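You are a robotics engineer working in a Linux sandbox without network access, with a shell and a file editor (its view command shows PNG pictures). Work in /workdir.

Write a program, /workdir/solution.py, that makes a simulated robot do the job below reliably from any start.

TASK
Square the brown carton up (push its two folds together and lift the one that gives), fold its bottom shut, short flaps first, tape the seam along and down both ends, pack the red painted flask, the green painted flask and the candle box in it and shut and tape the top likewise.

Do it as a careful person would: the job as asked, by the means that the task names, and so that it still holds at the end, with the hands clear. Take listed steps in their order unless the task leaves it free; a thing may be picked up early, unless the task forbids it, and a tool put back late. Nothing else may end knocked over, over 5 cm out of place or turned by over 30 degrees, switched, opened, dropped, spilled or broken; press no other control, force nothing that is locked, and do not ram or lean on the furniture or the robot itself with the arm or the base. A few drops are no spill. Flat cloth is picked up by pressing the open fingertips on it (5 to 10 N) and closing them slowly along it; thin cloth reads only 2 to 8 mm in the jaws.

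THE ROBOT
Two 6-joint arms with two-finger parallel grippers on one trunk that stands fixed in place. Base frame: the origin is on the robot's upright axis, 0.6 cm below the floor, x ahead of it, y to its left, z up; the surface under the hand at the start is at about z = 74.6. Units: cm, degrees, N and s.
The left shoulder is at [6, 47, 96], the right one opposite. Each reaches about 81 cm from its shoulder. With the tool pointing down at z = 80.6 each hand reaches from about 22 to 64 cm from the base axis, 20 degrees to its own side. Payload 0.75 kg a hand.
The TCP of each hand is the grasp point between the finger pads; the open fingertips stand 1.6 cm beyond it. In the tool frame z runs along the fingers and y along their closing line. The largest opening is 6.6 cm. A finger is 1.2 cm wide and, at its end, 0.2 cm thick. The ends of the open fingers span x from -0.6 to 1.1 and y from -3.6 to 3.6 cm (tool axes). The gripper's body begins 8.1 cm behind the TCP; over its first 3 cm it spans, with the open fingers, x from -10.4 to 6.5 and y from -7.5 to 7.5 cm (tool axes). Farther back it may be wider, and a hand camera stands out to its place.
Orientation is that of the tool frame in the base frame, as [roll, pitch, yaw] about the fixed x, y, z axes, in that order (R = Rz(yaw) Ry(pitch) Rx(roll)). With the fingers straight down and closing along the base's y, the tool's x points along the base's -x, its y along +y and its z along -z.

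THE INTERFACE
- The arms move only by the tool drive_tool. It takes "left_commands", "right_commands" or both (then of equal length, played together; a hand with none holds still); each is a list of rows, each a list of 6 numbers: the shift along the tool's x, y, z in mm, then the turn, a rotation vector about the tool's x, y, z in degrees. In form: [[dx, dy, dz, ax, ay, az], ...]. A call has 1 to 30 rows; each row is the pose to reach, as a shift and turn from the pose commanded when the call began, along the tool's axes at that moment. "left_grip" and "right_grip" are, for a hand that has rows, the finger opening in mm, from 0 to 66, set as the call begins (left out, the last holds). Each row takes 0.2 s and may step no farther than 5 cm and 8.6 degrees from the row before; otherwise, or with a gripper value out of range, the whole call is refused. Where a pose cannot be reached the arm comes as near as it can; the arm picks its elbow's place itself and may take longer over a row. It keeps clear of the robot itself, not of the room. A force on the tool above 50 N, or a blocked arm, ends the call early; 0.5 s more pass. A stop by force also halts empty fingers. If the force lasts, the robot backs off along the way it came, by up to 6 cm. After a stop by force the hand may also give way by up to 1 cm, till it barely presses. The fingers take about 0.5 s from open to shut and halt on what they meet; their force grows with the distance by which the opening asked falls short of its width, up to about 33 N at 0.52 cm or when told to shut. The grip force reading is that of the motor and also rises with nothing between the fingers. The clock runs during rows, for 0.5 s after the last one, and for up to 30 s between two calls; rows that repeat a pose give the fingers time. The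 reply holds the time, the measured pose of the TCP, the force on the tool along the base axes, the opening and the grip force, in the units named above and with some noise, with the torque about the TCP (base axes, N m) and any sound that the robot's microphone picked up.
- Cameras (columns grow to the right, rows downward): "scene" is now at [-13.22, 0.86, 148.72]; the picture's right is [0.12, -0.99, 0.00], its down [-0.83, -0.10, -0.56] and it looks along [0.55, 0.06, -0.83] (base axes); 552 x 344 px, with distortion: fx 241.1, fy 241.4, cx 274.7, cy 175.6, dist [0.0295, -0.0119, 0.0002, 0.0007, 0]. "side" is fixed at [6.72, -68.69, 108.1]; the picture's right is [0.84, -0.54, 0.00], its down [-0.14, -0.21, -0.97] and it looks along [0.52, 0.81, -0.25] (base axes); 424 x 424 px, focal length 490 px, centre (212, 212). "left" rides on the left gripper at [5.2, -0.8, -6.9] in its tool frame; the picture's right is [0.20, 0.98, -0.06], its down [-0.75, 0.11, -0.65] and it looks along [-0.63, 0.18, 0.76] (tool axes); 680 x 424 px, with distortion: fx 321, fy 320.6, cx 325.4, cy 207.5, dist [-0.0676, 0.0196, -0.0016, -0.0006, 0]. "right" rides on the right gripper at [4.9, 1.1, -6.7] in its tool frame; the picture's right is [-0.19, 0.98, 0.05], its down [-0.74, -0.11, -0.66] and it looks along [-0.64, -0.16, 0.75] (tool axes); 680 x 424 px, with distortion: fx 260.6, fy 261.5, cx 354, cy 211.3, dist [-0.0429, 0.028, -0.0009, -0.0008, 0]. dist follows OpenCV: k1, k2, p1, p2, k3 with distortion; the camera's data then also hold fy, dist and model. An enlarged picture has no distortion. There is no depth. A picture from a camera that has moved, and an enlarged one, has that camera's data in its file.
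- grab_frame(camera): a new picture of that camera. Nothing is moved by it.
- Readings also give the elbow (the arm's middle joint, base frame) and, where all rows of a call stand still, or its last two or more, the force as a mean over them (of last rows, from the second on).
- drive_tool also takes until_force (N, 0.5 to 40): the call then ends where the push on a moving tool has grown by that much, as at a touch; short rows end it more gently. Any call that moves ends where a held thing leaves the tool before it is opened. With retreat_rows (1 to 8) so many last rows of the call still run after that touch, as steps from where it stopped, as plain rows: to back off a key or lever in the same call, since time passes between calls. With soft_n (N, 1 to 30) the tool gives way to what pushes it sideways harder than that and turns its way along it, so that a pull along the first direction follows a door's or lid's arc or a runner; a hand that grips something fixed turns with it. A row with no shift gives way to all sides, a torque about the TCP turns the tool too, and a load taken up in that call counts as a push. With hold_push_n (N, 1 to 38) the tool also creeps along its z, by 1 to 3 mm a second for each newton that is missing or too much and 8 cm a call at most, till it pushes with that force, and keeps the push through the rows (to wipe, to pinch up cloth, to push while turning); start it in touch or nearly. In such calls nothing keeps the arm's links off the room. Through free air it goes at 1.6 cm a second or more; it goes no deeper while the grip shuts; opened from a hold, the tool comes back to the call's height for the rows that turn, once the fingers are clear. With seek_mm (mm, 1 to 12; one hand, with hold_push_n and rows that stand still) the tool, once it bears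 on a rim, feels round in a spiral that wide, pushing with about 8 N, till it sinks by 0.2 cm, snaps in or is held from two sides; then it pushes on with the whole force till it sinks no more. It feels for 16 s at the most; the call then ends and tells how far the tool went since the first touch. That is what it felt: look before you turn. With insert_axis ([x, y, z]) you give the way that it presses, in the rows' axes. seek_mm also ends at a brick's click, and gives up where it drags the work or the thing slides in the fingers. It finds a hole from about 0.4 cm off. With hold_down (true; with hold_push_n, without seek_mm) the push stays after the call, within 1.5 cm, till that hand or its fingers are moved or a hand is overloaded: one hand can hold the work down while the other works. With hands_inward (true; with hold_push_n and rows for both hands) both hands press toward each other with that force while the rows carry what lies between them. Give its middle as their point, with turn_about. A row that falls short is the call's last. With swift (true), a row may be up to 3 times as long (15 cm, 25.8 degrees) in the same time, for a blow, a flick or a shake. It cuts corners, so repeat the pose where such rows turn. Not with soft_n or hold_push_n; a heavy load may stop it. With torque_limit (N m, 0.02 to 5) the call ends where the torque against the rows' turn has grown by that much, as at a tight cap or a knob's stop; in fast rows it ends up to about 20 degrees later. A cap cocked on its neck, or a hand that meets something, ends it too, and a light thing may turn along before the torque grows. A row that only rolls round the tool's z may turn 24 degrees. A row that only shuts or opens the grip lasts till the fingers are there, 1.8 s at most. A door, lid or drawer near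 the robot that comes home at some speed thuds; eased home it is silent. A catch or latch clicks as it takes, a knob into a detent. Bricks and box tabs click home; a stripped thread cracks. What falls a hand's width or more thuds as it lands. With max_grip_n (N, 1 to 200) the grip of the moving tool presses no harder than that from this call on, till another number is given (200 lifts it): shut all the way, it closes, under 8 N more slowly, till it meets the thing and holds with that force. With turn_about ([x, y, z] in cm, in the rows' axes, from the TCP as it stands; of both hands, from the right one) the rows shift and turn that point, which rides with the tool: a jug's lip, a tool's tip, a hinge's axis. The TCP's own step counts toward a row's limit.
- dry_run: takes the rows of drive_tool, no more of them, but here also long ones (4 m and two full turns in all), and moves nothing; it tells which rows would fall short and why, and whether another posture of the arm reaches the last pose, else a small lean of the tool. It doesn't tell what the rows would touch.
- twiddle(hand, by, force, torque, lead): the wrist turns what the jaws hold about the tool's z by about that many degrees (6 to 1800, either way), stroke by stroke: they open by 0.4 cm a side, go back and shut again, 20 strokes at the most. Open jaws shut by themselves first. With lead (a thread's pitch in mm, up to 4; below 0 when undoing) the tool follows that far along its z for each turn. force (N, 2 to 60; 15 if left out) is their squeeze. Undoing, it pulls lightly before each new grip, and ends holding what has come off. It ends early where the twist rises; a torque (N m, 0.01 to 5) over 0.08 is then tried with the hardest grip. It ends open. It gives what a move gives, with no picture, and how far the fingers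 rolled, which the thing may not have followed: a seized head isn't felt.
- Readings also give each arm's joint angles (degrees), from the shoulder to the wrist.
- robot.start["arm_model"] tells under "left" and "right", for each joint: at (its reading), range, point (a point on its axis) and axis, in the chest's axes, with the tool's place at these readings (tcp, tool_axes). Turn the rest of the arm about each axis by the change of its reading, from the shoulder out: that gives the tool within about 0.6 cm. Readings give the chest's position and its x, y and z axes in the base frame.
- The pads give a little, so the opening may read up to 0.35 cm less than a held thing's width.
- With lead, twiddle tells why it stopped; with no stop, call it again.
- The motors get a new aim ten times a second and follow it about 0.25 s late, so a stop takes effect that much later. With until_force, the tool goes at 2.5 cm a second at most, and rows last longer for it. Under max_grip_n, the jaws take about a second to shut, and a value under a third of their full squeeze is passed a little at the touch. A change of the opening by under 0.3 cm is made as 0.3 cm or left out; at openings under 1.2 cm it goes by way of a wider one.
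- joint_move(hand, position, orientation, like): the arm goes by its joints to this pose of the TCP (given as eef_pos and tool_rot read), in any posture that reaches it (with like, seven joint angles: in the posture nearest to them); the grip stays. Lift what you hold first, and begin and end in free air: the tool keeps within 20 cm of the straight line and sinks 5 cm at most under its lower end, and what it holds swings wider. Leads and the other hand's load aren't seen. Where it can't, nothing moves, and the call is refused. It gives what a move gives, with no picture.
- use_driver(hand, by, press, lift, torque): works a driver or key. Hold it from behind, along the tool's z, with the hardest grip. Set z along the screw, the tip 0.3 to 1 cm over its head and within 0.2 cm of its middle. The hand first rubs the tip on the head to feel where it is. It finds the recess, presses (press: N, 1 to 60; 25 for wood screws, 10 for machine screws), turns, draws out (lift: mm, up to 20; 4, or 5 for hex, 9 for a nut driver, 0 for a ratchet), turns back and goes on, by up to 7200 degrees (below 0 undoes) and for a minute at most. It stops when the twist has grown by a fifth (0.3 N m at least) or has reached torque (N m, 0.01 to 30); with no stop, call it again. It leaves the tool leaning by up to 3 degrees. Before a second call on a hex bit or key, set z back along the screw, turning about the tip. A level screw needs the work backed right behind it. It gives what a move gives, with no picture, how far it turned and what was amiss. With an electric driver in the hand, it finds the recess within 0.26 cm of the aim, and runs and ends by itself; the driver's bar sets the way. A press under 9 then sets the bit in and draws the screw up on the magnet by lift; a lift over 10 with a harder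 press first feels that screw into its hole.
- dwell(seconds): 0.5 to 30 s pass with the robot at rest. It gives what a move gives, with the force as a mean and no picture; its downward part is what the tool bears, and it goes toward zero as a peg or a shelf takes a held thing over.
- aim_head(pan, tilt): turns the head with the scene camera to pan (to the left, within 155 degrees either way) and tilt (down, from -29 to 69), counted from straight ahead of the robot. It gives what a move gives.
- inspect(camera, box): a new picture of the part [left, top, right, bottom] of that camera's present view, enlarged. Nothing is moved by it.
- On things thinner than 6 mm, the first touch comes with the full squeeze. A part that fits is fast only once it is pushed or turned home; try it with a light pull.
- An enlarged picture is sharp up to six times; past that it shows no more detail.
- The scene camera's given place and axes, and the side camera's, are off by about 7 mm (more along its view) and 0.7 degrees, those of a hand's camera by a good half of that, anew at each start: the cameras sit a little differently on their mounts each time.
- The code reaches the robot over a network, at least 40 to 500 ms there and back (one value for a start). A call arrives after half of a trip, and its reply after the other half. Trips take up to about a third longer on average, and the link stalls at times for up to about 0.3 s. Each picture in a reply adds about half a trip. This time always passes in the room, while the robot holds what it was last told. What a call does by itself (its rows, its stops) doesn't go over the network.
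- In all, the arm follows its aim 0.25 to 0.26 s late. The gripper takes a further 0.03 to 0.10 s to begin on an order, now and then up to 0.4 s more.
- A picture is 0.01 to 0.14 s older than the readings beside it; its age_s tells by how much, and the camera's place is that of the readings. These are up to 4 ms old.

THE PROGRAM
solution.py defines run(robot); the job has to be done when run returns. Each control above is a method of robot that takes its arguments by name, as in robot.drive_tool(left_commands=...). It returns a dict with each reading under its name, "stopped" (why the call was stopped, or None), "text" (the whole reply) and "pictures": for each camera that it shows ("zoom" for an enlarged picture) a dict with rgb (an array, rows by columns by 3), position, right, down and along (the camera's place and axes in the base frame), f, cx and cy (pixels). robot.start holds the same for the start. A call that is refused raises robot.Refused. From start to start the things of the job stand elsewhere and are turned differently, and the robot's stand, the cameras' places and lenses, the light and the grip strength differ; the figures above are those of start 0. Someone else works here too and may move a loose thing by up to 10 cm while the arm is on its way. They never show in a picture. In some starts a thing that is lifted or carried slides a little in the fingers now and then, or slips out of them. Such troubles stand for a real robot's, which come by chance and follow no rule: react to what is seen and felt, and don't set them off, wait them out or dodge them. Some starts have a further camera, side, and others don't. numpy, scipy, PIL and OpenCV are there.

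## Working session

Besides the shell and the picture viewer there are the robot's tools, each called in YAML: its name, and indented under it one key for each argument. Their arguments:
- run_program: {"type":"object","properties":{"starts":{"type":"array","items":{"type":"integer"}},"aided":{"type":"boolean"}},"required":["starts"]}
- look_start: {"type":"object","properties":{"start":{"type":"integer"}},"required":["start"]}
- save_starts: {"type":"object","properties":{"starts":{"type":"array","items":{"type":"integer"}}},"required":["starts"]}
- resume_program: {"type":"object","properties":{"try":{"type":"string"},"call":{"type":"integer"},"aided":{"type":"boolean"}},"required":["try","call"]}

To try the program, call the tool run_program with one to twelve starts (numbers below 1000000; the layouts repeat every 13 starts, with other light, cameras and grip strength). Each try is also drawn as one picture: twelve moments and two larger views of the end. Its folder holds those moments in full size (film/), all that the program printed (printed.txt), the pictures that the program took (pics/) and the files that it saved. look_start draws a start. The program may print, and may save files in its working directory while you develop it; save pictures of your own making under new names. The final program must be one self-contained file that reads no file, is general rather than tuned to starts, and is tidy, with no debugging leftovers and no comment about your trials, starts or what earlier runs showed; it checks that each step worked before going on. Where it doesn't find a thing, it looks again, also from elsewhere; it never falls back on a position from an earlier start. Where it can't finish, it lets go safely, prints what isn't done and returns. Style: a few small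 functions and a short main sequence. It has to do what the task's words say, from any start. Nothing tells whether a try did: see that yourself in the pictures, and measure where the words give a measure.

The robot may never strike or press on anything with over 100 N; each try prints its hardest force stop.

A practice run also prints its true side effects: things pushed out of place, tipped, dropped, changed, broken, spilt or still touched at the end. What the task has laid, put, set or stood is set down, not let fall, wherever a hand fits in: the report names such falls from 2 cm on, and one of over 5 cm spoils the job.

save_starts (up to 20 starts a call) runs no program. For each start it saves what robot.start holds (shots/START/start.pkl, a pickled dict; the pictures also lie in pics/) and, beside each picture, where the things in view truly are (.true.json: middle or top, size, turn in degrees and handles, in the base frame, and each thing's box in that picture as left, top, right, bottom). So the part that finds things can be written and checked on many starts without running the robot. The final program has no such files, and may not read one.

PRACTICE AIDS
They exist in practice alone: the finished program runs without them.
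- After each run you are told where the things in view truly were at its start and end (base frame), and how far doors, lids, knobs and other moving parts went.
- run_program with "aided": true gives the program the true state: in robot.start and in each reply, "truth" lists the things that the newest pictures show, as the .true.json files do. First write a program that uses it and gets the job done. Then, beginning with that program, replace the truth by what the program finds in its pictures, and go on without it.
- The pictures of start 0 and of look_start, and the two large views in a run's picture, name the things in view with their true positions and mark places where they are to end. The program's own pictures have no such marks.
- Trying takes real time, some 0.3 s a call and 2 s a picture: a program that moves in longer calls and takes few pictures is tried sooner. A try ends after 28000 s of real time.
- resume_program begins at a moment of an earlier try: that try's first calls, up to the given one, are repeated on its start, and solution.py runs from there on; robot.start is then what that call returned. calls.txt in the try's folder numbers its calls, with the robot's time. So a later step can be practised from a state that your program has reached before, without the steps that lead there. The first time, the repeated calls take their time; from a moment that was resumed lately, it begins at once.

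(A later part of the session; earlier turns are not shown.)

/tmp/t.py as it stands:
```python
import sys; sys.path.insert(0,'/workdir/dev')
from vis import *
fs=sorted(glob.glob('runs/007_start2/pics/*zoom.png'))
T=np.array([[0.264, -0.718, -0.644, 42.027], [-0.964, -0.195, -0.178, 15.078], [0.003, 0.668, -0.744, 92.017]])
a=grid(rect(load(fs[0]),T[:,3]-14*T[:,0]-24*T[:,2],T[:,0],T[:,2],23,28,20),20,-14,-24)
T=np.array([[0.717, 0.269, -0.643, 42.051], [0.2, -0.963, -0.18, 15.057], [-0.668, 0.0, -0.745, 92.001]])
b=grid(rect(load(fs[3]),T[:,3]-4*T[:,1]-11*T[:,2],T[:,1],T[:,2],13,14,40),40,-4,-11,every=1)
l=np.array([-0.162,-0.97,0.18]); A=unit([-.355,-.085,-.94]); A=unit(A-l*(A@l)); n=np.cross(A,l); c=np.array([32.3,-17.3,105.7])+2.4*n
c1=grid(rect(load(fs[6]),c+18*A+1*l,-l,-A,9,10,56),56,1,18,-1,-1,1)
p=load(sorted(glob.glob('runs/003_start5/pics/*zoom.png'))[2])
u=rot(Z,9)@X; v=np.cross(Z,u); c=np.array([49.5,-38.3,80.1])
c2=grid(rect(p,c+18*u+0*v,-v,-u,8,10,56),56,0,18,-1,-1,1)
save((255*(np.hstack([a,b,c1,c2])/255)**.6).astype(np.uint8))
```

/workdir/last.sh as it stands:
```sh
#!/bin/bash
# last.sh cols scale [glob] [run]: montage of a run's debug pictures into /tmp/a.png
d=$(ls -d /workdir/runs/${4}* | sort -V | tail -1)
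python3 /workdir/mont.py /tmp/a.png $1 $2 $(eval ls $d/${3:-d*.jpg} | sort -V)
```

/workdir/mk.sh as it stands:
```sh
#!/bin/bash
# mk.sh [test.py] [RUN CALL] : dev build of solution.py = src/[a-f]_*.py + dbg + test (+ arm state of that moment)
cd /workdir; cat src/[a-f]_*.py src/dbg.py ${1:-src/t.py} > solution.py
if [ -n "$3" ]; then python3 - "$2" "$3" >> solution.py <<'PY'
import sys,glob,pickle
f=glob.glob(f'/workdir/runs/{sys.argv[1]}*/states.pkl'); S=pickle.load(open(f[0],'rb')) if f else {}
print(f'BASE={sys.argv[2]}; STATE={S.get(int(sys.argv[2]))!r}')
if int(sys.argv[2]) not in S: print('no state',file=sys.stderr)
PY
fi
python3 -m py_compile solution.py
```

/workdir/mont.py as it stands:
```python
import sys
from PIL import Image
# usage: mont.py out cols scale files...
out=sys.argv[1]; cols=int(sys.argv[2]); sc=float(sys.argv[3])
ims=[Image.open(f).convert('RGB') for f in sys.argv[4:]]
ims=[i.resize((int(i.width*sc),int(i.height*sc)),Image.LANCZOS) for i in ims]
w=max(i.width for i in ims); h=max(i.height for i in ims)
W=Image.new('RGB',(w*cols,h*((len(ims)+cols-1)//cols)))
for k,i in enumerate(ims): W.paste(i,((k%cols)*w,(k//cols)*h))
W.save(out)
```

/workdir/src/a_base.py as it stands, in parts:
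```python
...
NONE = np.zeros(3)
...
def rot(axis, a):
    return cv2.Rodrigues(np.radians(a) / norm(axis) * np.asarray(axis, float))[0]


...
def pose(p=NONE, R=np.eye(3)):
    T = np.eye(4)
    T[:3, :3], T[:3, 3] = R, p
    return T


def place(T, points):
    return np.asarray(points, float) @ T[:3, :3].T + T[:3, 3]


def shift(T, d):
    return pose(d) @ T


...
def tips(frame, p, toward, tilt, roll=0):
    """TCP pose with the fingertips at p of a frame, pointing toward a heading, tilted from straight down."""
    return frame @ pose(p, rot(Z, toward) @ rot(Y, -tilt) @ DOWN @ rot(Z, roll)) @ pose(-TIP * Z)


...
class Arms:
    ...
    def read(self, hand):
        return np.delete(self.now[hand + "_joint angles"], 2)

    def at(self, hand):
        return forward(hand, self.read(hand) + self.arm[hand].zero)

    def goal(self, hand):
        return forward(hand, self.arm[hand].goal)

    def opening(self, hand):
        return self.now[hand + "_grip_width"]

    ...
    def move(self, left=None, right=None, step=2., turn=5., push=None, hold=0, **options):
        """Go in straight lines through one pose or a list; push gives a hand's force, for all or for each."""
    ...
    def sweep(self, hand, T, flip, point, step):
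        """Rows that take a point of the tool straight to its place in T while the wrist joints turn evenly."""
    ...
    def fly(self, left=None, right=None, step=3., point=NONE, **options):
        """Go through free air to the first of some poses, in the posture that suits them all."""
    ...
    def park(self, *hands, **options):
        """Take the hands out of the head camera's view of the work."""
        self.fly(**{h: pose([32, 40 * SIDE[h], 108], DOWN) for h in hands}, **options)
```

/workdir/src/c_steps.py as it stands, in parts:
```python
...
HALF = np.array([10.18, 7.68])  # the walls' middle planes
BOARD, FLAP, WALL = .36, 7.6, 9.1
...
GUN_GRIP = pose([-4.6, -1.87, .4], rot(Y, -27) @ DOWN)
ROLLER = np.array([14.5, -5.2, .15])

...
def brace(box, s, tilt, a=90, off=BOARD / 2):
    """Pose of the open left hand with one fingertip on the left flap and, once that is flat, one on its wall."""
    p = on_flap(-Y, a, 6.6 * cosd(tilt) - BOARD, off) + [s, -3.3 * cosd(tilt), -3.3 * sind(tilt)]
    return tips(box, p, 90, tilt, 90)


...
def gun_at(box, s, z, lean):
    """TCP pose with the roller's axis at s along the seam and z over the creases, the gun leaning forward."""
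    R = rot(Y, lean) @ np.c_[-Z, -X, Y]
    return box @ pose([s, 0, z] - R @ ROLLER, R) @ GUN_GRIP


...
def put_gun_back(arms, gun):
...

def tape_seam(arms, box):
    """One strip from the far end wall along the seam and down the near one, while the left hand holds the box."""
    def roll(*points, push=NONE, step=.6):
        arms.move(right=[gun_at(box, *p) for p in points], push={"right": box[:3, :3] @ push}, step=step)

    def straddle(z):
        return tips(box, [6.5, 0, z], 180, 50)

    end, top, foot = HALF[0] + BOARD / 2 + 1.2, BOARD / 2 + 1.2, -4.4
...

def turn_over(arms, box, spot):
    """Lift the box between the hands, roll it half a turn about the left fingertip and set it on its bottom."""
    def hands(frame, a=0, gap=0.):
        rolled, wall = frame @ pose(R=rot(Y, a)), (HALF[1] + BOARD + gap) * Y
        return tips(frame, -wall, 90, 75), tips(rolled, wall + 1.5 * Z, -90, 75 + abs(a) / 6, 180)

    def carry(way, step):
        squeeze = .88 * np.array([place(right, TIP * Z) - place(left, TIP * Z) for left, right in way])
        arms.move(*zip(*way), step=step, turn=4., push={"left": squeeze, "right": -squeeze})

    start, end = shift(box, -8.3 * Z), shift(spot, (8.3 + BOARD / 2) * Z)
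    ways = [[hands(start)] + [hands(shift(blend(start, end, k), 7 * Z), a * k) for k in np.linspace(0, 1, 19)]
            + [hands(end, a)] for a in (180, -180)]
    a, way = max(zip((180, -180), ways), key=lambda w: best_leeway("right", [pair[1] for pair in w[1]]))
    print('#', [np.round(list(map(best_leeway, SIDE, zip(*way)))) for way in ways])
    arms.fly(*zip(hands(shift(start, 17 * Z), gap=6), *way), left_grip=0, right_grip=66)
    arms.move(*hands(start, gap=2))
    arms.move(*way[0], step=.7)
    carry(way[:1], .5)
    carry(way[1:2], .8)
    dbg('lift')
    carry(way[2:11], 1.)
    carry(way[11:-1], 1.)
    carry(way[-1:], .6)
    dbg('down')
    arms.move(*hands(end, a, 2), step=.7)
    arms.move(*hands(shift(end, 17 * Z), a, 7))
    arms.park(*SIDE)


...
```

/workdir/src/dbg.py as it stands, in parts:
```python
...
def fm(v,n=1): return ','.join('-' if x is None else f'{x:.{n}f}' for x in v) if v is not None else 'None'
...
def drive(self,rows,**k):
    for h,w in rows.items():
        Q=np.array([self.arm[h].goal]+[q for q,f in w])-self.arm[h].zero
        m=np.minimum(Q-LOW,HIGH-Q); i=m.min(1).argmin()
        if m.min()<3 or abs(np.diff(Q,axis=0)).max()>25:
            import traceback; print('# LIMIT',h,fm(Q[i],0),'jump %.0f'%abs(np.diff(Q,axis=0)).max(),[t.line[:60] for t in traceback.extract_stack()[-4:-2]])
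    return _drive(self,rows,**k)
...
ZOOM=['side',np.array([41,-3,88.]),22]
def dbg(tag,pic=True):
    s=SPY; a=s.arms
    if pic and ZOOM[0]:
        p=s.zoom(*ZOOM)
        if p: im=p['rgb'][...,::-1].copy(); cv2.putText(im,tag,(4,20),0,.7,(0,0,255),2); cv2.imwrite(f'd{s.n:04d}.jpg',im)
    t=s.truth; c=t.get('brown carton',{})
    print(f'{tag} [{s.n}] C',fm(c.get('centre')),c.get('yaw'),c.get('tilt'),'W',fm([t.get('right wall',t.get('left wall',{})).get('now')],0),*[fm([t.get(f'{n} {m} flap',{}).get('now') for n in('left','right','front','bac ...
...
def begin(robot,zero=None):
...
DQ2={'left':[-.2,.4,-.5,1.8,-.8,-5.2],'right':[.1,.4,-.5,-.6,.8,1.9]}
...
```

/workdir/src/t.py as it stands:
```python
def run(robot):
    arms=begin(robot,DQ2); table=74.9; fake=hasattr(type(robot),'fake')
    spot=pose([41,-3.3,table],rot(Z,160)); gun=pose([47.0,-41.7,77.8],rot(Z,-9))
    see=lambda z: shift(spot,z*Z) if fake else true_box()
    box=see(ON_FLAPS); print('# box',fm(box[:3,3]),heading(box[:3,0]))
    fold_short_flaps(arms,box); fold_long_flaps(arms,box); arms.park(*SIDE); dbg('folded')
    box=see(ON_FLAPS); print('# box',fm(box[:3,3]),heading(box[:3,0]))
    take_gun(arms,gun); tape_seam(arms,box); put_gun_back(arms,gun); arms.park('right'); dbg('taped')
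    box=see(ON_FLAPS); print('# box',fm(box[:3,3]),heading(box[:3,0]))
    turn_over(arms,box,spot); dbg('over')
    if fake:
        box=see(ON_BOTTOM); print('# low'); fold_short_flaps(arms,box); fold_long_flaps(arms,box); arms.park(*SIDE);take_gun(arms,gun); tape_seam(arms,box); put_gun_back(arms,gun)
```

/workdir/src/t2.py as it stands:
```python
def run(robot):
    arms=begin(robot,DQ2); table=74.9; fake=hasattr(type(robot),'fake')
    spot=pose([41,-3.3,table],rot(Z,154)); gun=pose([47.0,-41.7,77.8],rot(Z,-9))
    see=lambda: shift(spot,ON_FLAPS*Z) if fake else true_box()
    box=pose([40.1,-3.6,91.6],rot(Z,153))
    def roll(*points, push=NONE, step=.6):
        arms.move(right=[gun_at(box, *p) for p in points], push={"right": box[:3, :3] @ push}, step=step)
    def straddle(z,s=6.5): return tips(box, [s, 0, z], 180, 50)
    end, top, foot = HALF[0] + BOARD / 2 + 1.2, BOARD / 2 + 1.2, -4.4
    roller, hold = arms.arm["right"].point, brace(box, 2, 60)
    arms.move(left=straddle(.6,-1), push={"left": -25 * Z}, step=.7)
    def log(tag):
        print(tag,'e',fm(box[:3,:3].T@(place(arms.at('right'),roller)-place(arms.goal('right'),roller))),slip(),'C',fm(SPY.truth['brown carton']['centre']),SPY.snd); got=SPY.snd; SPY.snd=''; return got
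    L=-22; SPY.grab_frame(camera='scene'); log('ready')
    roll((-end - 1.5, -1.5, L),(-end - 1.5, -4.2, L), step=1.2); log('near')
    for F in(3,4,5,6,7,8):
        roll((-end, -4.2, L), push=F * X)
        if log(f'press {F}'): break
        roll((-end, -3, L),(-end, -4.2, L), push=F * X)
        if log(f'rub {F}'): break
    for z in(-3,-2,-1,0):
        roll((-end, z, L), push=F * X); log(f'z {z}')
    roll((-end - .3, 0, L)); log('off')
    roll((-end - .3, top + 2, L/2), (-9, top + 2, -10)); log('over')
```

resume_program:
  try: "050_start2"
  call: 148
  aided: true

```text
start 2: the program crashed; ended at 275 s after 3 calls; force stops 0; side effects: carton back bottom is still touched; carton front bottom is still touched; tape gun is still touched; picture: runs/053_start2/film.png
truly, at the start (base frame, cm): brown carton middle [45.2, -2.1, 75.1], turned -90.0 degrees; red painted flask middle [49.3, 22.9, 77.1], turned 73.0 degrees; brown carton inside top [41.2, -2.1, 82.8], turned -90.0 degrees; green painted flask middle [41.1, 27.8, 77.1], turned -84.0 degrees; candle box middle [57.5, 23.0, 77.0], turned -122.0 degrees; order tray middle [49.0, 24.3, 75.8], turned -99.0 degrees; brown carton back bottom flap middle [36.7, -17.1, 76.0], turned to 0.0 degrees (shut 90.0, open 0.0); brown carton front bottom flap middle [36.8, -2.1, 75.1], turned to 0.0 degrees (shut 90.0, open 0.0); brown carton left bottom flap middle [37.2, 0.4, 75.8], turned to 0.0 degrees (shut 90.0, open 0.0); brown carton right bottom flap middle [37.1, -19.6, 75.4], turned to -0.0 degrees (shut 90.0, open 0.0); brown carton back wall middle [45.1, -17.1, 76.0], turned to 178.0 degrees (shut 90.0, open 0.0); brown carton left wall middle [45.2, 0.4, 75.8], turned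 to 2.0 degrees (shut 90.0, open 0.0); brown carton back top flap middle [53.5, -17.2, 76.0], turned to 0.0 degrees (shut 90.0, open 0.0); brown carton left top flap middle [53.2, 0.3, 75.8], turned to 0.0 degrees (shut 90.0, open 0.0); brown carton front top flap middle [53.6, -2.2, 75.1], turned to 0.0 degrees (shut 90.0, open 0.0); checked cloth middle [71.2, 49.9, 77.0], its own corners [[78.0, 49.3, 78.0], [76.5, 41.9, 75.1], [77.1, 43.8, 77.8], [67.5, 60.9, 75.0]], 22% lying open
truly, at the end (base frame, cm): red painted flask middle [49.3, 22.9, 77.1], turned 73.0 degrees; brown carton inside top [40.1, -3.6, 91.0], turned 153.0 degrees; green painted flask middle [41.1, 27.8, 77.1], turned -84.0 degrees; candle box middle [57.5, 23.0, 77.0], turned -122.0 degrees; brown carton front bottom flap middle [41.8, -0.1, 91.6], turned to 90.3 degrees (shut 90.0, open 0.0); brown carton back bottom flap middle [38.3, -7.0, 91.6], turned to 90.3 degrees (shut 90.0, open 0.0); brown carton right bottom flap middle [34.4, -0.7, 91.2], turned to 90.0 degrees (shut 90.0, open 0.0); brown carton left bottom flap middle [45.7, -6.5, 91.2], turned to 90.0 degrees (shut 90.0, open 0.0); red tape gun middle [59.8, -13.2, 110.4], turned 151.0 degrees; brown carton back wall middle [36.6, -10.4, 87.1], turned to 90.1 degrees (shut 90.0, open 0.0); brown carton right wall middle [31.0, 1.0, 87.1], turned to 89.9 degrees (shut 90.0, open 0.0); brown carton left wall middle [49.1, -8.2, 87.1], turned to 89.9 degrees (shut 90.0, open 0.0); brown carton back top flap middle [36.6, -10.5, 78.7], turned to -0.6 degrees (shut 90.0, open 0.0); brown carton right top flap middle [31.0, 1.0, 79.1], turned to -0.0 degrees (shut 90.0, open 0.0); brown carton left top flap middle [49.1, -8.2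, 79.1], turned to 0.0 degrees (shut 90.0, open 0.0); order tray middle [49.0, 24.3, 75.8], turned -99.0 degrees
truly, parts that move: brown carton back bottom flap turns from 90 (shut) to 0 (open) degrees: 0 at the start, 0 to 90.3 on the way, 90.3 at the end; brown carton front bottom flap turns from 90 (shut) to 0 (open) degrees: 0 at the start, 0 to 90.3 on the way, 90.3 at the end; brown carton left bottom flap turns from 90 (shut) to 0 (open) degrees: 0 at the start, 0 to 90 on the way, 90 at the end; brown carton right bottom flap turns from 90 (shut) to 0 (open) degrees: -0 at the start, -0 to 90 on the way, 90 at the end; brown carton back wall turns from 90 (shut) to 0 (open) degrees: 178 at the start, 90.1 to 178 on the way, 90.1 at the end; brown carton left wall turns from 90 (shut) to 0 (open) degrees: 2 at the start, 2 to 89.9 on the way, 89.9 at the end; brown carton back top flap turns from 90 (shut) to 0 (open) degrees: 0 at the start, -0.6 to 0 on the way, -0.6 at the end; brown carton left top flap turns from 90 (shut) to 0 (open) degrees: 0 at the start, 0 to 0 on the way, 0 at the end
Traceback (most recent call last):
  File "solution.py", line 594, in run
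    L=-22; SPY.grab_frame(camera='scene'); log('ready')
                                           ~~~^^^^^^^^^
  File "solution.py", line 593, in log
    print(tag,'e',fm(box[:3,:3].T@(place(arms.at('right'),roller)-place(arms.goal('right'),roller))),slip(),'C',fm(SPY.truth['brown carton']['centre']),SPY.snd); got=SPY.snd; SPY.snd=''; return got
                                                                                                                   ~~~~~~~~~^^^^^^^^^^^^^^^^
KeyError: 'brown carton'
```

```bash
cd /workdir && sed -i "s/SPY.truth\['brown carton'\]\['centre'\]/SPY.truth['front bottom flap']['centre']/" src/t2.py && ./mk.sh src/t2.py 050 148
```

```text
(no output)
```

resume_program:
  try: "050_start2"
  call: 148
  aided: true

```text
start 2: the program ran to its end; ended at 288 s after 11 calls; force stops 0; side effects: carton back bottom is still touched; carton front bottom is still touched; tape gun is still touched; picture: runs/054_start2/film.png
truly, at the start (base frame, cm): brown carton middle [45.2, -2.1, 75.1], turned -90.0 degrees; red painted flask middle [49.3, 22.9, 77.1], turned 73.0 degrees; brown carton inside top [41.2, -2.1, 82.8], turned -90.0 degrees; green painted flask middle [41.1, 27.8, 77.1], turned -84.0 degrees; candle box middle [57.5, 23.0, 77.0], turned -122.0 degrees; order tray middle [49.0, 24.3, 75.8], turned -99.0 degrees; brown carton back bottom flap middle [36.7, -17.1, 76.0], turned to 0.0 degrees (shut 90.0, open 0.0); brown carton front bottom flap middle [36.8, -2.1, 75.1], turned to 0.0 degrees (shut 90.0, open 0.0); brown carton left bottom flap middle [37.2, 0.4, 75.8], turned to 0.0 degrees (shut 90.0, open 0.0); brown carton right bottom flap middle [37.1, -19.6, 75.4], turned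 to -0.0 degrees (shut 90.0, open 0.0); brown carton back wall middle [45.1, -17.1, 76.0], turned to 178.0 degrees (shut 90.0, open 0.0); brown carton left wall middle [45.2, 0.4, 75.8], turned to 2.0 degrees (shut 90.0, open 0.0); brown carton back top flap middle [53.5, -17.2, 76.0], turned to 0.0 degrees (shut 90.0, open 0.0); brown carton left top flap middle [53.2, 0.3, 75.8], turned to 0.0 degrees (shut 90.0, open 0.0); brown carton front top flap middle [53.6, -2.2, 75.1], turned to 0.0 degrees (shut 90.0, open 0.0); checked cloth middle [71.2, 49.9, 77.0], its own corners [[78.0, 49.3, 78.0], [76.5, 41.9, 75.1], [77.1, 43.8, 77.8], [67.5, 60.9, 75.0]], 22% lying open
truly, at the end (base frame, cm): red painted flask middle [49.3, 22.9, 77.1], turned 73.0 degrees; brown carton inside top [40.1, -3.6, 91.0], turned 153.0 degrees; green painted flask middle [41.1, 27.8, 77.1], turned -84.0 degrees; candle box middle [57.5, 23.0, 77.0], turned -122.0 degrees; brown carton front bottom flap middle [41.8, -0.1, 91.6], turned to 90.3 degrees (shut 90.0, open 0.0); brown carton back bottom flap middle [38.3, -7.0, 91.6], turned to 90.3 degrees (shut 90.0, open 0.0); brown carton right bottom flap middle [34.4, -0.7, 91.2], turned to 90.0 degrees (shut 90.0, open 0.0); brown carton left bottom flap middle [45.7, -6.5, 91.2], turned to 90.0 degrees (shut 90.0, open 0.0); red tape gun middle [55.1, -10.9, 108.1], turned 154.0 degrees; brown carton back wall middle [36.6, -10.4, 87.1], turned to 90.1 degrees (shut 90.0, open 0.0); brown carton right wall middle [31.0, 1.0, 87.1], turned to 89.9 degrees (shut 90.0, open 0.0); brown carton left wall middle [49.1, -8.2, 87.1], turned to 89.9 degrees (shut 90.0, open 0.0); brown carton back top flap middle [36.5, -10.5, 78.7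], turned to -0.6 degrees (shut 90.0, open 0.0); brown carton right top flap middle [31.0, 1.0, 79.1], turned to -0.0 degrees (shut 90.0, open 0.0); brown carton left top flap middle [49.1, -8.2, 79.1], turned to 0.0 degrees (shut 90.0, open 0.0); order tray middle [49.0, 24.3, 75.8], turned -99.0 degrees
truly, parts that move: brown carton back bottom flap turns from 90 (shut) to 0 (open) degrees: 0 at the start, 0 to 90.3 on the way, 90.3 at the end; brown carton front bottom flap turns from 90 (shut) to 0 (open) degrees: 0 at the start, 0 to 90.3 on the way, 90.3 at the end; brown carton left bottom flap turns from 90 (shut) to 0 (open) degrees: 0 at the start, 0 to 90 on the way, 90 at the end; brown carton right bottom flap turns from 90 (shut) to 0 (open) degrees: -0 at the start, -0 to 90 on the way, 90 at the end; brown carton back wall turns from 90 (shut) to 0 (open) degrees: 178 at the start, 90.1 to 178 on the way, 90.1 at the end; brown carton left wall turns from 90 (shut) to 0 (open) degrees: 2 at the start, 2 to 89.9 on the way, 89.9 at the end; brown carton back top flap turns from 90 (shut) to 0 (open) degrees: 0 at the start, -0.6 to 0 on the way, -0.6 at the end; brown carton left top flap turns from 90 (shut) to 0 (open) degrees: 0 at the start, 0 to 0 on the way, 0 at the end
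ready e -0.1,-0.4,0.5 slip 0.2,-0.2,-0.0 h 0.2,-0.1,-0.1 g2.2 C 41.8,-0.1,91.6 
near e -0.3,-0.3,0.2 slip 0.2,-0.2,0.0 h 0.2,-0.1,-0.1 g2.2 C 41.8,-0.1,91.6 
press 3 e 0.1,-0.2,-0.1 slip 0.3,-0.2,0.0 h 0.3,-0.1,-0.0 g2.2 C 41.8,-0.1,91.6  rip
z -3 e 0.1,-0.1,-0.1 slip 0.3,-0.1,0.0 h 0.3,-0.1,-0.1 g2.2 C 41.8,-0.1,91.6 
z -2 e 0.2,-0.0,-0.2 slip 0.3,-0.1,0.0 h 0.3,-0.0,-0.1 g2.2 C 41.8,-0.1,91.6 
z -1 e 0.2,-0.0,-0.3 slip 0.3,-0.2,0.0 h 0.3,-0.1,-0.0 g2.2 C 41.8,-0.1,91.6 
z 0 e 0.2,-0.1,-0.1 slip 0.3,-0.2,0.1 h 0.3,-0.1,-0.1 g2.2 C 41.8,-0.1,91.6 
off e 0.2,-0.1,0.1 slip 0.3,-0.1,0.1 h 0.2,-0.1,-0.0 g2.2 C 41.8,-0.1,91.6 
over e -0.3,-0.3,0.0 slip 0.4,-0.1,0.0 h 0.3,0.0,-0.0 g2.2 C 41.8,-0.1,91.6
```

```bash
cd /workdir && python3 - <<'EOF'
s=open('/workdir/src/t2.py').read()
a=s.index("    L=-22")
s=s[:a].replace('''    arms.move(left=straddle(.6,-1), push={"left": -25 * Z}, step=.7)\n''','')+'''    SPY.grab_frame(camera='scene'); SPY.grab_frame(camera='side')
    arms.move(left=straddle(.6), push={"left": -14 * Z}, step=.7)
    ZOOM[1:]=place(box,[-6,0,0]),6; dbg('over')
    for s in(-9.4,-8.4,-7.4,-6.4,-5.4,-4.4,-3.4,0):
        roll((s, top - .2, -10), push=-6 * Z); log(s)
        if s in(-9.4,-7.4,-5.4): dbg(str(s))
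    arms.move(left=straddle(7), step=1.2)
    arms.fly(left=[shift(hold, box[:3, :3] @ [3, -3, 9]), hold], step=2.)
    arms.move(left=shift(hold, box[:3, :3] @ [0, -1, 1]))
    arms.move(left=hold, push={"left": -20 * Z}, step=.7)
    roll((9.6, top - .2, -10), push=-6 * Z); ZOOM[1:]=place(box,[10,0,-1]),6
    dbg('end')
    roll((9.6, top + 1.5, -10))
    arms.drive({"right": arms.sweep("right", gun_at(box, end + 1.2, top + 1, 45), True, roller, 1.)})
    dbg('corner')
    roll((end + 1, -.8, 45))
    for z in(-.8,-2,-3,-4,-5,-6):
        roll((end, z, 45), push=-4 * X); log(z)
        if z in(-2,-4): dbg(str(z))
    roll((end + 3, -6, 45)); dbg('off')
'''
open('/workdir/src/t2.py','w').write(s)
EOF
./mk.sh src/t2.py 054 159
```

```text
(no output)
```

resume_program:
  try: "054_start2"
  call: 159
  aided: true

```text
start 2: the program ran to its end; ended at 345 s after 38 calls; force stops 0; side effects: carton right is still touched; carton left bottom is still touched; tape gun is still touched; picture: runs/055_start2/film.png
truly, at the start (base frame, cm): brown carton middle [45.2, -2.1, 75.1], turned -90.0 degrees; red painted flask middle [49.3, 22.9, 77.1], turned 73.0 degrees; brown carton inside top [41.2, -2.1, 82.8], turned -90.0 degrees; green painted flask middle [41.1, 27.8, 77.1], turned -84.0 degrees; candle box middle [57.5, 23.0, 77.0], turned -122.0 degrees; order tray middle [49.0, 24.3, 75.8], turned -99.0 degrees; brown carton back bottom flap middle [36.7, -17.1, 76.0], turned to 0.0 degrees (shut 90.0, open 0.0); brown carton front bottom flap middle [36.8, -2.1, 75.1], turned to 0.0 degrees (shut 90.0, open 0.0); brown carton left bottom flap middle [37.2, 0.4, 75.8], turned to 0.0 degrees (shut 90.0, open 0.0); brown carton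 right bottom flap middle [37.1, -19.6, 75.4], turned to -0.0 degrees (shut 90.0, open 0.0); brown carton back wall middle [45.1, -17.1, 76.0], turned to 178.0 degrees (shut 90.0, open 0.0); brown carton left wall middle [45.2, 0.4, 75.8], turned to 2.0 degrees (shut 90.0, open 0.0); brown carton back top flap middle [53.5, -17.2, 76.0], turned to 0.0 degrees (shut 90.0, open 0.0); brown carton left top flap middle [53.2, 0.3, 75.8], turned to 0.0 degrees (shut 90.0, open 0.0); brown carton front top flap middle [53.6, -2.2, 75.1], turned to 0.0 degrees (shut 90.0, open 0.0); checked cloth middle [71.2, 49.9, 77.0], its own corners [[78.0, 49.3, 78.0], [76.5, 41.9, 75.1], [77.1, 43.8, 77.8], [67.5, 60.9, 75.0]], 22% lying open
truly, at the end (base frame, cm): red painted flask middle [49.3, 22.9, 77.1], turned 73.0 degrees; brown carton inside top [29.4, 0.6, 91.0], turned 157.0 degrees; green painted flask middle [41.1, 27.8, 77.1], turned -84.0 degrees; candle box middle [57.5, 23.0, 77.0], turned -122.0 degrees; red tape gun middle [22.6, 4.6, 102.9], turned -41.0 degrees; brown carton left wall middle [39.0, -3.4, 87.1], turned to 91.5 degrees (shut 90.0, open 0.0); brown carton left bottom flap middle [35.5, -2.0, 91.3], turned to 89.7 degrees (shut 90.0, open 0.0); brown carton front bottom flap middle [30.9, 4.1, 91.7], turned to 89.7 degrees (shut 90.0, open 0.0); brown carton right bottom flap middle [23.8, 3.0, 91.3], turned to 89.7 degrees (shut 90.0, open 0.0); brown carton back bottom flap middle [28.3, -3.2, 91.7], turned to 89.7 degrees (shut 90.0, open 0.0); brown carton right wall middle [20.2, 4.4, 87.1], turned to 91.5 degrees (shut 90.0, open 0.0); brown carton back wall middle [26.8, -6.7, 87.1], turned to 88.5 degrees (shut 90.0, open 0.0); brown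 carton back top flap middle [26.9, -6.5, 78.7], turned to 2.4 degrees (shut 90.0, open 0.0); order tray middle [49.0, 24.3, 75.8], turned -99.0 degrees; brown carton right top flap middle [20.2, 4.4, 79.1], turned to -0.0 degrees (shut 90.0, open 0.0); leaflet middle [81.5, -10.0, 88.2], turned -105.0 degrees
truly, parts that move: brown carton back bottom flap turns from 90 (shut) to 0 (open) degrees: 0 at the start, 0 to 90.3 on the way, 89.7 at the end; brown carton front bottom flap turns from 90 (shut) to 0 (open) degrees: 0 at the start, 0 to 90.3 on the way, 89.7 at the end; brown carton left bottom flap turns from 90 (shut) to 0 (open) degrees: 0 at the start, 0 to 90 on the way, 89.7 at the end; brown carton right bottom flap turns from 90 (shut) to 0 (open) degrees: -0 at the start, -0 to 90 on the way, 89.7 at the end; brown carton back wall turns from 90 (shut) to 0 (open) degrees: 178 at the start, 88.5 to 178 on the way, 88.5 at the end; brown carton left wall turns from 90 (shut) to 0 (open) degrees: 2 at the start, 2 to 91.5 on the way, 91.5 at the end; brown carton back top flap turns from 90 (shut) to 0 (open) degrees: 0 at the start, -0.6 to 2.7 on the way, 2.4 at the end; brown carton left top flap turns from 90 (shut) to 0 (open) degrees: 0 at the start, 0 to 0 on the way, 0 at the end
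over [164] C 43.5,3.3,87.1 153.0 90 W 90 90,90,90,90 -,-0,-,-1 e0.1,0.3,-0.2 e0.2,0.1,0.1 slip 0.4,-0.1,0.0 h 0.3,0.0,-0.0 g2.2 
-9.4 e -1.9,0.6,-1.1 slip 0.4,-0.1,0.0 h 0.3,-0.1,-0.0 g2.2 C 41.8,-0.1,91.6  rip
-9.4 [166] C 43.5,3.3,87.1 153.0 90 W 90 90,90,90,90 -,-0,-,-1 e0.1,0.3,-0.2 e0.6,-0.7,-0.7 slip 0.4,-0.1,0.0 h 0.4,-0.1,-0.0 g2.2 
-8.4 e -2.6,0.9,-1.9 slip 0.4,-0.1,0.1 h 0.3,-0.1,0.0 g2.2 C 41.5,0.0,91.8 
-7.4 e -3.1,0.8,-1.7 slip 0.4,-0.0,0.1 h 0.3,0.0,-0.0 g2.2 C 40.9,0.2,92.1 
-7.4 [169] C 42.9,3.5,87.6 153.0 90 W 90 90,90,90,90 -,-0,-,-1 e-0.1,0.2,-0.1 e1.2,-1.2,-1.2 slip 0.4,-0.0,0.1 h 0.3,0.0,-0.0 g2.2 
-6.4 e -3.8,1.0,-1.6 slip 0.4,-0.2,0.1 h 0.3,-0.1,-0.0 g2.2 C 40.6,0.3,92.3 
-5.4 e -4.3,1.1,-1.7 slip 0.3,0.1,0.1 h 0.3,-0.1,0.0 g2.2 C 40.5,0.3,92.3  rip
-5.4 [172] C 42.6,3.6,87.8 153.0 91 W 90 90,90,90,90 -,-0,-,-0 e-0.1,0.2,-0.0 e1.8,-1.8,-1.2 slip 0.3,0.1,0.1 h 0.3,-0.1,0.0 g2.2 
-4.4 e -4.7,1.3,-1.6 slip 0.3,0.1,0.1 h 0.4,-0.3,0.0 g2.23 C 40.5,0.2,92.3 
-3.4 e -5.1,1.1,-1.7 slip 0.3,0.3,0.1 h 0.4,-0.5,0.1 g2.3 C 40.5,0.2,92.3 
0 e -6.2,1.1,-1.6 slip 0.1,0.9,0.2 h 0.6,-0.8,-0.0 g2.48 C 40.3,0.1,92.3 
end [182] C 32.4,7.7,87.1 158.0 90 W 91 90,90,90,90 -,-0,-,3 e1.0,0.7,-0.7 e2.5,-1.7,-0.9 slip 0.5,0.9,-0.3 h 1.0,-0.8,0.4 g2.48  rip
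corner [186] C 32.4,7.7,87.1 157.0 90 W 91 90,90,90,90 -,-0,-,2 e1.1,0.7,-0.6 e0.0,-0.1,0.3 slip 1.2,-0.1,1.0 h 1.1,0.4,-0.2 g2.2  rip snap
-0.8 e -3.4,-0.2,2.4 slip 0.9,0.1,1.1 h 1.0,0.2,-0.3 g2.2 C 30.9,4.1,91.7  rip
-2 e -4.0,-0.5,3.4 slip 0.9,0.2,1.1 h 1.0,0.2,-0.3 g2.2 C 30.9,4.1,91.7 
-2 [190] C 32.4,7.7,87.1 157.0 90 W 92 90,90,90,90 -,-0,-,2 e1.1,0.7,-0.6 e1.8,-0.3,1.6 slip 1.0,0.1,1.1 h 1.0,0.2,-0.3 g2.2 
-3 e -4.4,-0.5,3.9 slip 0.9,0.4,1.2 h 1.0,0.1,-0.4 g2.23 C 30.9,4.1,91.7 
-4 e -4.6,-0.5,4.1 slip 0.8,0.6,1.3 h 1.1,-0.2,-0.5 g2.3 C 30.9,4.1,91.7 
-4 [193] C 32.4,7.7,87.1 157.0 90 W 92 90,90,90,90 -,-0,-,2 e1.1,0.7,-0.6 e1.8,-0.4,1.7 slip 0.8,0.6,1.3 h 1.1,-0.2,-0.5 g2.3 
-5 e -4.6,-0.5,4.2 slip 0.7,0.8,1.4 h 1.1,-0.3,-0.6 g2.38 C 30.9,4.1,91.7 
-6 e -4.8,-0.6,4.3 slip 0.5,1.1,1.4 h 1.2,-0.4,-0.7 g2.45 C 30.9,4.1,91.7 
off [197] C 32.4,7.7,87.1 157.0 90 W 92 90,90,90,90 -,-0,-,2 e1.1,0.7,-0.6 e0.5,0.2,1.7 slip 0.4,1.4,1.4 h 1.2,-0.7,-0.7 g2.52
```

```bash
cd /workdir && ./last.sh 5 0.7
```

```text
(no output)
```

View /tmp/a.png

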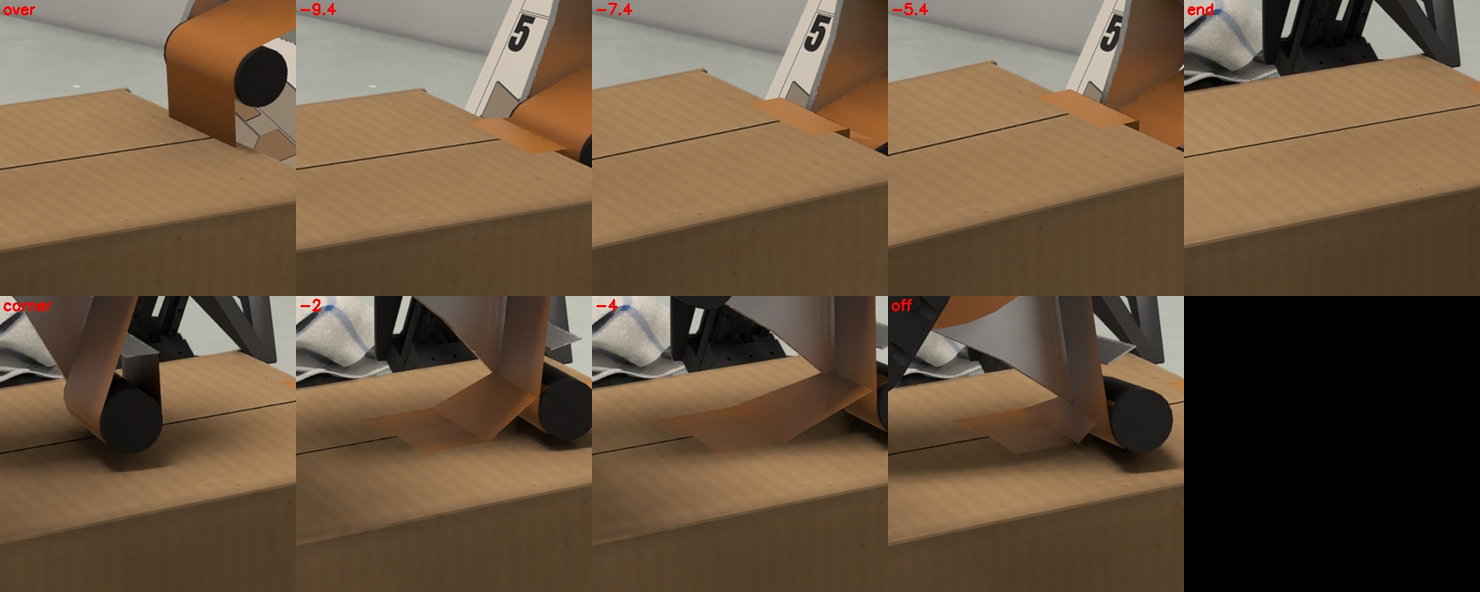

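```bash
cd /workdir
python3 - <<'EOF'
s=open('/workdir/src/a_base.py').read()
s=s.replace('''    def opening(self, hand):''','''    def miss(self, hand):
        """From where the working point of the tool should be to where it is."""
        return place(self.at(hand) - self.goal(hand), self.arm[hand].point)

    def opening(self, hand):''')
open('/workdir/src/a_base.py','w').write(s)
s=open('/workdir/src/c_steps.py').read()
a=s.index('def tape_seam('); b=s.index('def turn_over(')
s=s[:a]+'''def roll_tape(arms, box, normal, first, last):
    """Press the roller on a face and roll it along; gives the box frame moved to where the face was felt."""
    normal, heard = box[:3, :3] @ normal, len(arms.heard)
    push = {"right": -ROLL_PUSH * normal}
    arms.move(right=gun_at(box, *first), step=.6)
    arms.move(right=gun_at(box, *first), push=push, step=.5)
    print('# felt', fm(box[:3,:3].T@arms.miss("right")))
    box = shift(box, normal * (normal @ arms.miss("right")))
    arms.move(right=[gun_at(box, *first), gun_at(box, *last)], push=push, step=.5)
    print('# rolled', fm(box[:3,:3].T@arms.miss("right")))
    return box


def tape_seam(arms, box):
    """One strip from the far end wall along the seam and down the near one, while the left hand holds the box."""
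    def hover(*points):
        arms.move(right=[gun_at(felt, *p) for p in points], step=.8)

    def straddle(s, z=.6):
        return tips(box, [s, 0, z], 180, 50)

    end, top, foot, R = HALF[0] + BOARD / 2 + 1.2, BOARD / 2 + 1.2, -5.3, box[:3, :3]
    felt, hold = box, brace(box, 2, 60)
    if not SKIP:
        arms.fly(left=[straddle(-1, 11), straddle(-1), straddle(6.5)], left_grip=66)
        arms.move(left=straddle(-1, 6.5))
    arms.move(left=straddle(-1), push={"left": -24 * Z}, step=.7)
    arms.fly(right=[gun_at(box, *p) for p in [(-end - 3, 5, -10), (-end, foot, -18), (0, top, -10)]], step=2.)
    hover((-end - 1.5, foot, -18))
    felt = roll_tape(arms, felt, -X, (-end, foot, -18), (-end, 0, -18))
    dbg('start wall')
    hover((-end - .3, 0, -18), (-end - .3, top + 1.5, -10), (-8.3, top + 1.5, -10))
    arms.move(left=straddle(6.5), push={"left": -14 * Z}, step=.7)
    felt = roll_tape(arms, felt, Z, (-8.3, top, -10), (0, top, -10))
    dbg('mid')
    arms.move(left=straddle(6.5, 7), step=1.2)
    arms.fly(left=[shift(hold, R @ [3, -3, 9]), hold], step=2.)
    arms.move(left=shift(hold, R @ [0, -1, 1]))
    arms.move(left=[hold, hold], push={"left": [NONE, -20 * Z]}, step=.7)
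    felt = roll_tape(arms, felt, Z, (0, top, -10), (9.2, top, -10))
    dbg('end')
    hover((9.2, top + 1.5, -10))
    arms.drive({"right": arms.sweep("right", gun_at(felt, end + 1.2, top + 1, 55), True, arms.arm["right"].point, 1.)})
    dbg('corner')
    hover((end + 1.2, -.6, 55))
    felt = roll_tape(arms, felt, X, (end, -.6, 55), (end, foot, 55))
    dbg('far wall')
    hover((end + 2, foot, 55), (end + 6, top + 6, 45))
    dbg('cut')
    arms.move(left=shift(hold, R @ [0, -6, 8]))
    arms.park("left")


'''+s[b:]
s=s.replace("ROLLER = np.array([14.5, -5.2, .15])","ROLLER = np.array([14.5, -5.2, .1])\nROLL_PUSH = 7")
open('/workdir/src/c_steps.py','w').write(s)
EOF
cat > src/t2.py <<'EOF'
SKIP=1
def run(robot):
    arms=begin(robot,DQ2); table=74.9; fake=hasattr(type(robot),'fake')
    spot=pose([41,-3.3,table],rot(Z,154)); gun=pose([47.0,-41.7,77.8],rot(Z,-9))
    box=pose([40.1,-3.6,91.6],rot(Z,153)); ZOOM[1:]=place(box,[2,0,0]),13; SPY.grab_frame(camera='scene')
    tape_seam(arms,box); put_gun_back(arms,gun); arms.park('right'); dbg('taped'); ZOOM[0]='scene'; dbg('taped')
    arms.fly(right=tips(box,[-15,14,6],-40,20))
    ZOOM[:]='right',place(box,[-10,0,-2]),9; dbg('back'); arms.park('right')
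EOF
./mk.sh src/t2.py 050 148; python3 fake.py
```

```text
# felt 0.0,0.0,0.0
# rolled 0.0,0.0,0.0
# felt 0.0,0.0,0.0
# rolled 0.0,0.0,0.0
# felt 0.0,0.0,0.0
# rolled 0.0,0.0,0.0
# felt 0.0,0.0,0.0
# rolled 0.0,0.0,0.0
```

resume_program:
  try: "050_start2"
  call: 148
  aided: true

```text
start 2: the program ran to its end; ended at 389 s after 51 calls; force stops 0; side effects: none; picture: runs/056_start2/film.png
truly, at the start (base frame, cm): brown carton middle [45.2, -2.1, 75.1], turned -90.0 degrees; red painted flask middle [49.3, 22.9, 77.1], turned 73.0 degrees; brown carton inside top [41.2, -2.1, 82.8], turned -90.0 degrees; green painted flask middle [41.1, 27.8, 77.1], turned -84.0 degrees; candle box middle [57.5, 23.0, 77.0], turned -122.0 degrees; order tray middle [49.0, 24.3, 75.8], turned -99.0 degrees; brown carton back bottom flap middle [36.7, -17.1, 76.0], turned to 0.0 degrees (shut 90.0, open 0.0); brown carton front bottom flap middle [36.8, -2.1, 75.1], turned to 0.0 degrees (shut 90.0, open 0.0); brown carton left bottom flap middle [37.2, 0.4, 75.8], turned to 0.0 degrees (shut 90.0, open 0.0); brown carton right bottom flap middle [37.1, -19.6, 75.4], turned to -0.0 degrees (shut 90.0, open 0.0); brown carton back wall middle [45.1, -17.1, 76.0], turned to 178.0 degrees (shut 90.0, open 0.0); brown carton left wall middle [45.2, 0.4, 75.8], turned to 2.0 degrees (shut 90.0, open 0.0); brown carton back top flap middle [53.5, -17.2, 76.0], turned to 0.0 degrees (shut 90.0, open 0.0); brown carton left top flap middle [53.2, 0.3, 75.8], turned to 0.0 degrees (shut 90.0, open 0.0); brown carton front top flap middle [53.6, -2.2, 75.1], turned to 0.0 degrees (shut 90.0, open 0.0); checked cloth middle [71.2, 49.9, 77.0], its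 own corners [[78.0, 49.3, 78.0], [76.5, 41.9, 75.1], [77.1, 43.8, 77.8], [67.5, 60.9, 75.0]], 22% lying open
truly, at the end (base frame, cm): brown carton middle [33.8, 5.8, 87.1], turned 172.0 degrees; red painted flask middle [49.3, 22.9, 77.1], turned 73.0 degrees; brown carton inside top [32.8, -1.8, 91.0], turned 172.0 degrees; green painted flask middle [41.1, 27.8, 77.1], turned -84.0 degrees; candle box middle [57.5, 23.0, 77.0], turned -122.0 degrees; red tape gun middle [48.4, -42.0, 77.8], turned -9.0 degrees; brown carton back bottom flap middle [31.9, -6.8, 94.5], turned to 42.5 degrees (shut 90.0, open 0.0); brown carton back wall middle [31.6, -9.4, 87.1], turned to 91.1 degrees (shut 90.0, open 0.0); brown carton front bottom flap middle [33.4, 2.8, 94.0], turned to 52.1 degrees (shut 90.0, open 0.0); order tray middle [49.0, 24.3, 75.8], turned -99.0 degrees; brown carton left bottom flap middle [39.0, -2.6, 91.4], turned to 87.9 degrees (shut 90.0, open 0.0); brown carton back top flap middle [31.6, -9.4, 78.7], turned to -0.0 degrees (shut 90.0, open 0.0); brown carton right bottom flap middle [26.4, -1.0, 91.4], turned to 87.3 degrees (shut 90.0, open 0.0); brown carton left wall middle [42.8, -3.1, 87.1], turned to 88.9 degrees (shut 90.0, open 0.0)
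truly, parts that move: brown carton back bottom flap turns from 90 (shut) to 0 (open) degrees: 0 at the start, 0 to 90.3 on the way, 42.5 at the end; brown carton front bottom flap turns from 90 (shut) to 0 (open) degrees: 0 at the start, 0 to 90.3 on the way, 52.1 at the end; brown carton left bottom flap turns from 90 (shut) to 0 (open) degrees: 0 at the start, 0 to 90 on the way, 87.9 at the end; brown carton right bottom flap turns from 90 (shut) to 0 (open) degrees: -0 at the start, -0 to 90 on the way, 87.3 at the end; brown carton back wall turns from 90 (shut) to 0 (open) degrees: 178 at the start, 90.1 to 178 on the way, 91.1 at the end; brown carton left wall turns from 90 (shut) to 0 (open) degrees: 2 at the start, 2 to 89.9 on the way, 88.9 at the end; brown carton back top flap turns from 90 (shut) to 0 (open) degrees: 0 at the start, -0.6 to 1.7 on the way, -0 at the end; brown carton left top flap turns from 90 (shut) to 0 (open) degrees: 0 at the start, 0 to 0 on the way, 0 at the end
# felt 1.0,-0.1,0.3
# rolled 1.3,0.0,0.2
start wall [158] C 43.6,3.3,87.1 153.0 90 W 90 90,90,90,90 -,-0,-,-1 e-0.1,0.1,-0.2 e-0.4,0.4,-0.2 slip 0.4,0.5,-1.4 h 0.9,-0.6,1.1 g2.38 
# felt -1.8,0.5,-1.4
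# rolled -6.8,1.2,-1.9
mid [164] C 42.4,3.4,87.9 153.0 91 W 90 90,90,90,90 -,-0,-,1 e-0.4,0.2,-0.0 e3.0,-2.7,-1.1 slip 0.1,1.0,-1.1 h 0.9,-0.9,1.0 g2.59 
# felt -1.3,0.5,-0.9
# rolled -7.8,0.7,-2.0
end [173] C 35.2,6.7,87.1 160.0 90 W 89 90,90,90,52 0,-0,-,2 e0.2,-0.2,-0.3 e3.7,-2.4,-1.1 slip 0.2,1.3,-0.9 h 1.2,-0.8,1.1 g2.66 
corner [176] C 35.2,6.7,87.1 160.0 90 W 89 90,90,90,52 0,-0,-,1 e0.1,-0.3,-0.3 e0.1,0.0,0.5 slip 1.2,0.5,-0.0 h 1.2,0.1,0.4 g2.38 
# felt -4.3,0.1,2.6
# rolled -5.8,-0.0,5.5
far wall [181] C 35.2,6.7,87.1 160.0 90 W 89 90,90,90,52 0,-0,-,1 e0.1,-0.3,-0.4 e2.8,-0.8,1.8 slip 0.8,1.2,-0.5 h 1.4,-0.5,0.8 g2.48 
cut [183] C 35.2,6.7,87.1 160.0 90 W 89 90,90,90,46 0,-0,-,1 e0.1,-0.3,-0.4 e0.1,0.1,0.2 slip 1.7,0.1,0.5 h 1.6,0.4,0.4 g2.23 
taped [194] C 33.8,5.8,87.1 172.0 90 W 89 88,87,52,42 0,-0,-,-0 e0.2,-0.1,-0.0 e0.0,0.1,-0.0  
taped [195] C 33.8,5.8,87.1 172.0 90 W 89 88,87,52,42 0,-0,-,-0 e0.2,-0.1,-0.0 e0.0,0.1,-0.0  
back [198] C 33.8,5.8,87.1 172.0 90 W 89 88,87,52,42 0,-0,-,-0 e0.2,-0.1,-0.0 e0.1,0.0,-0.2
```

```bash
cd /workdir && ./last.sh 3 0.75
```

```text
(no output)
```

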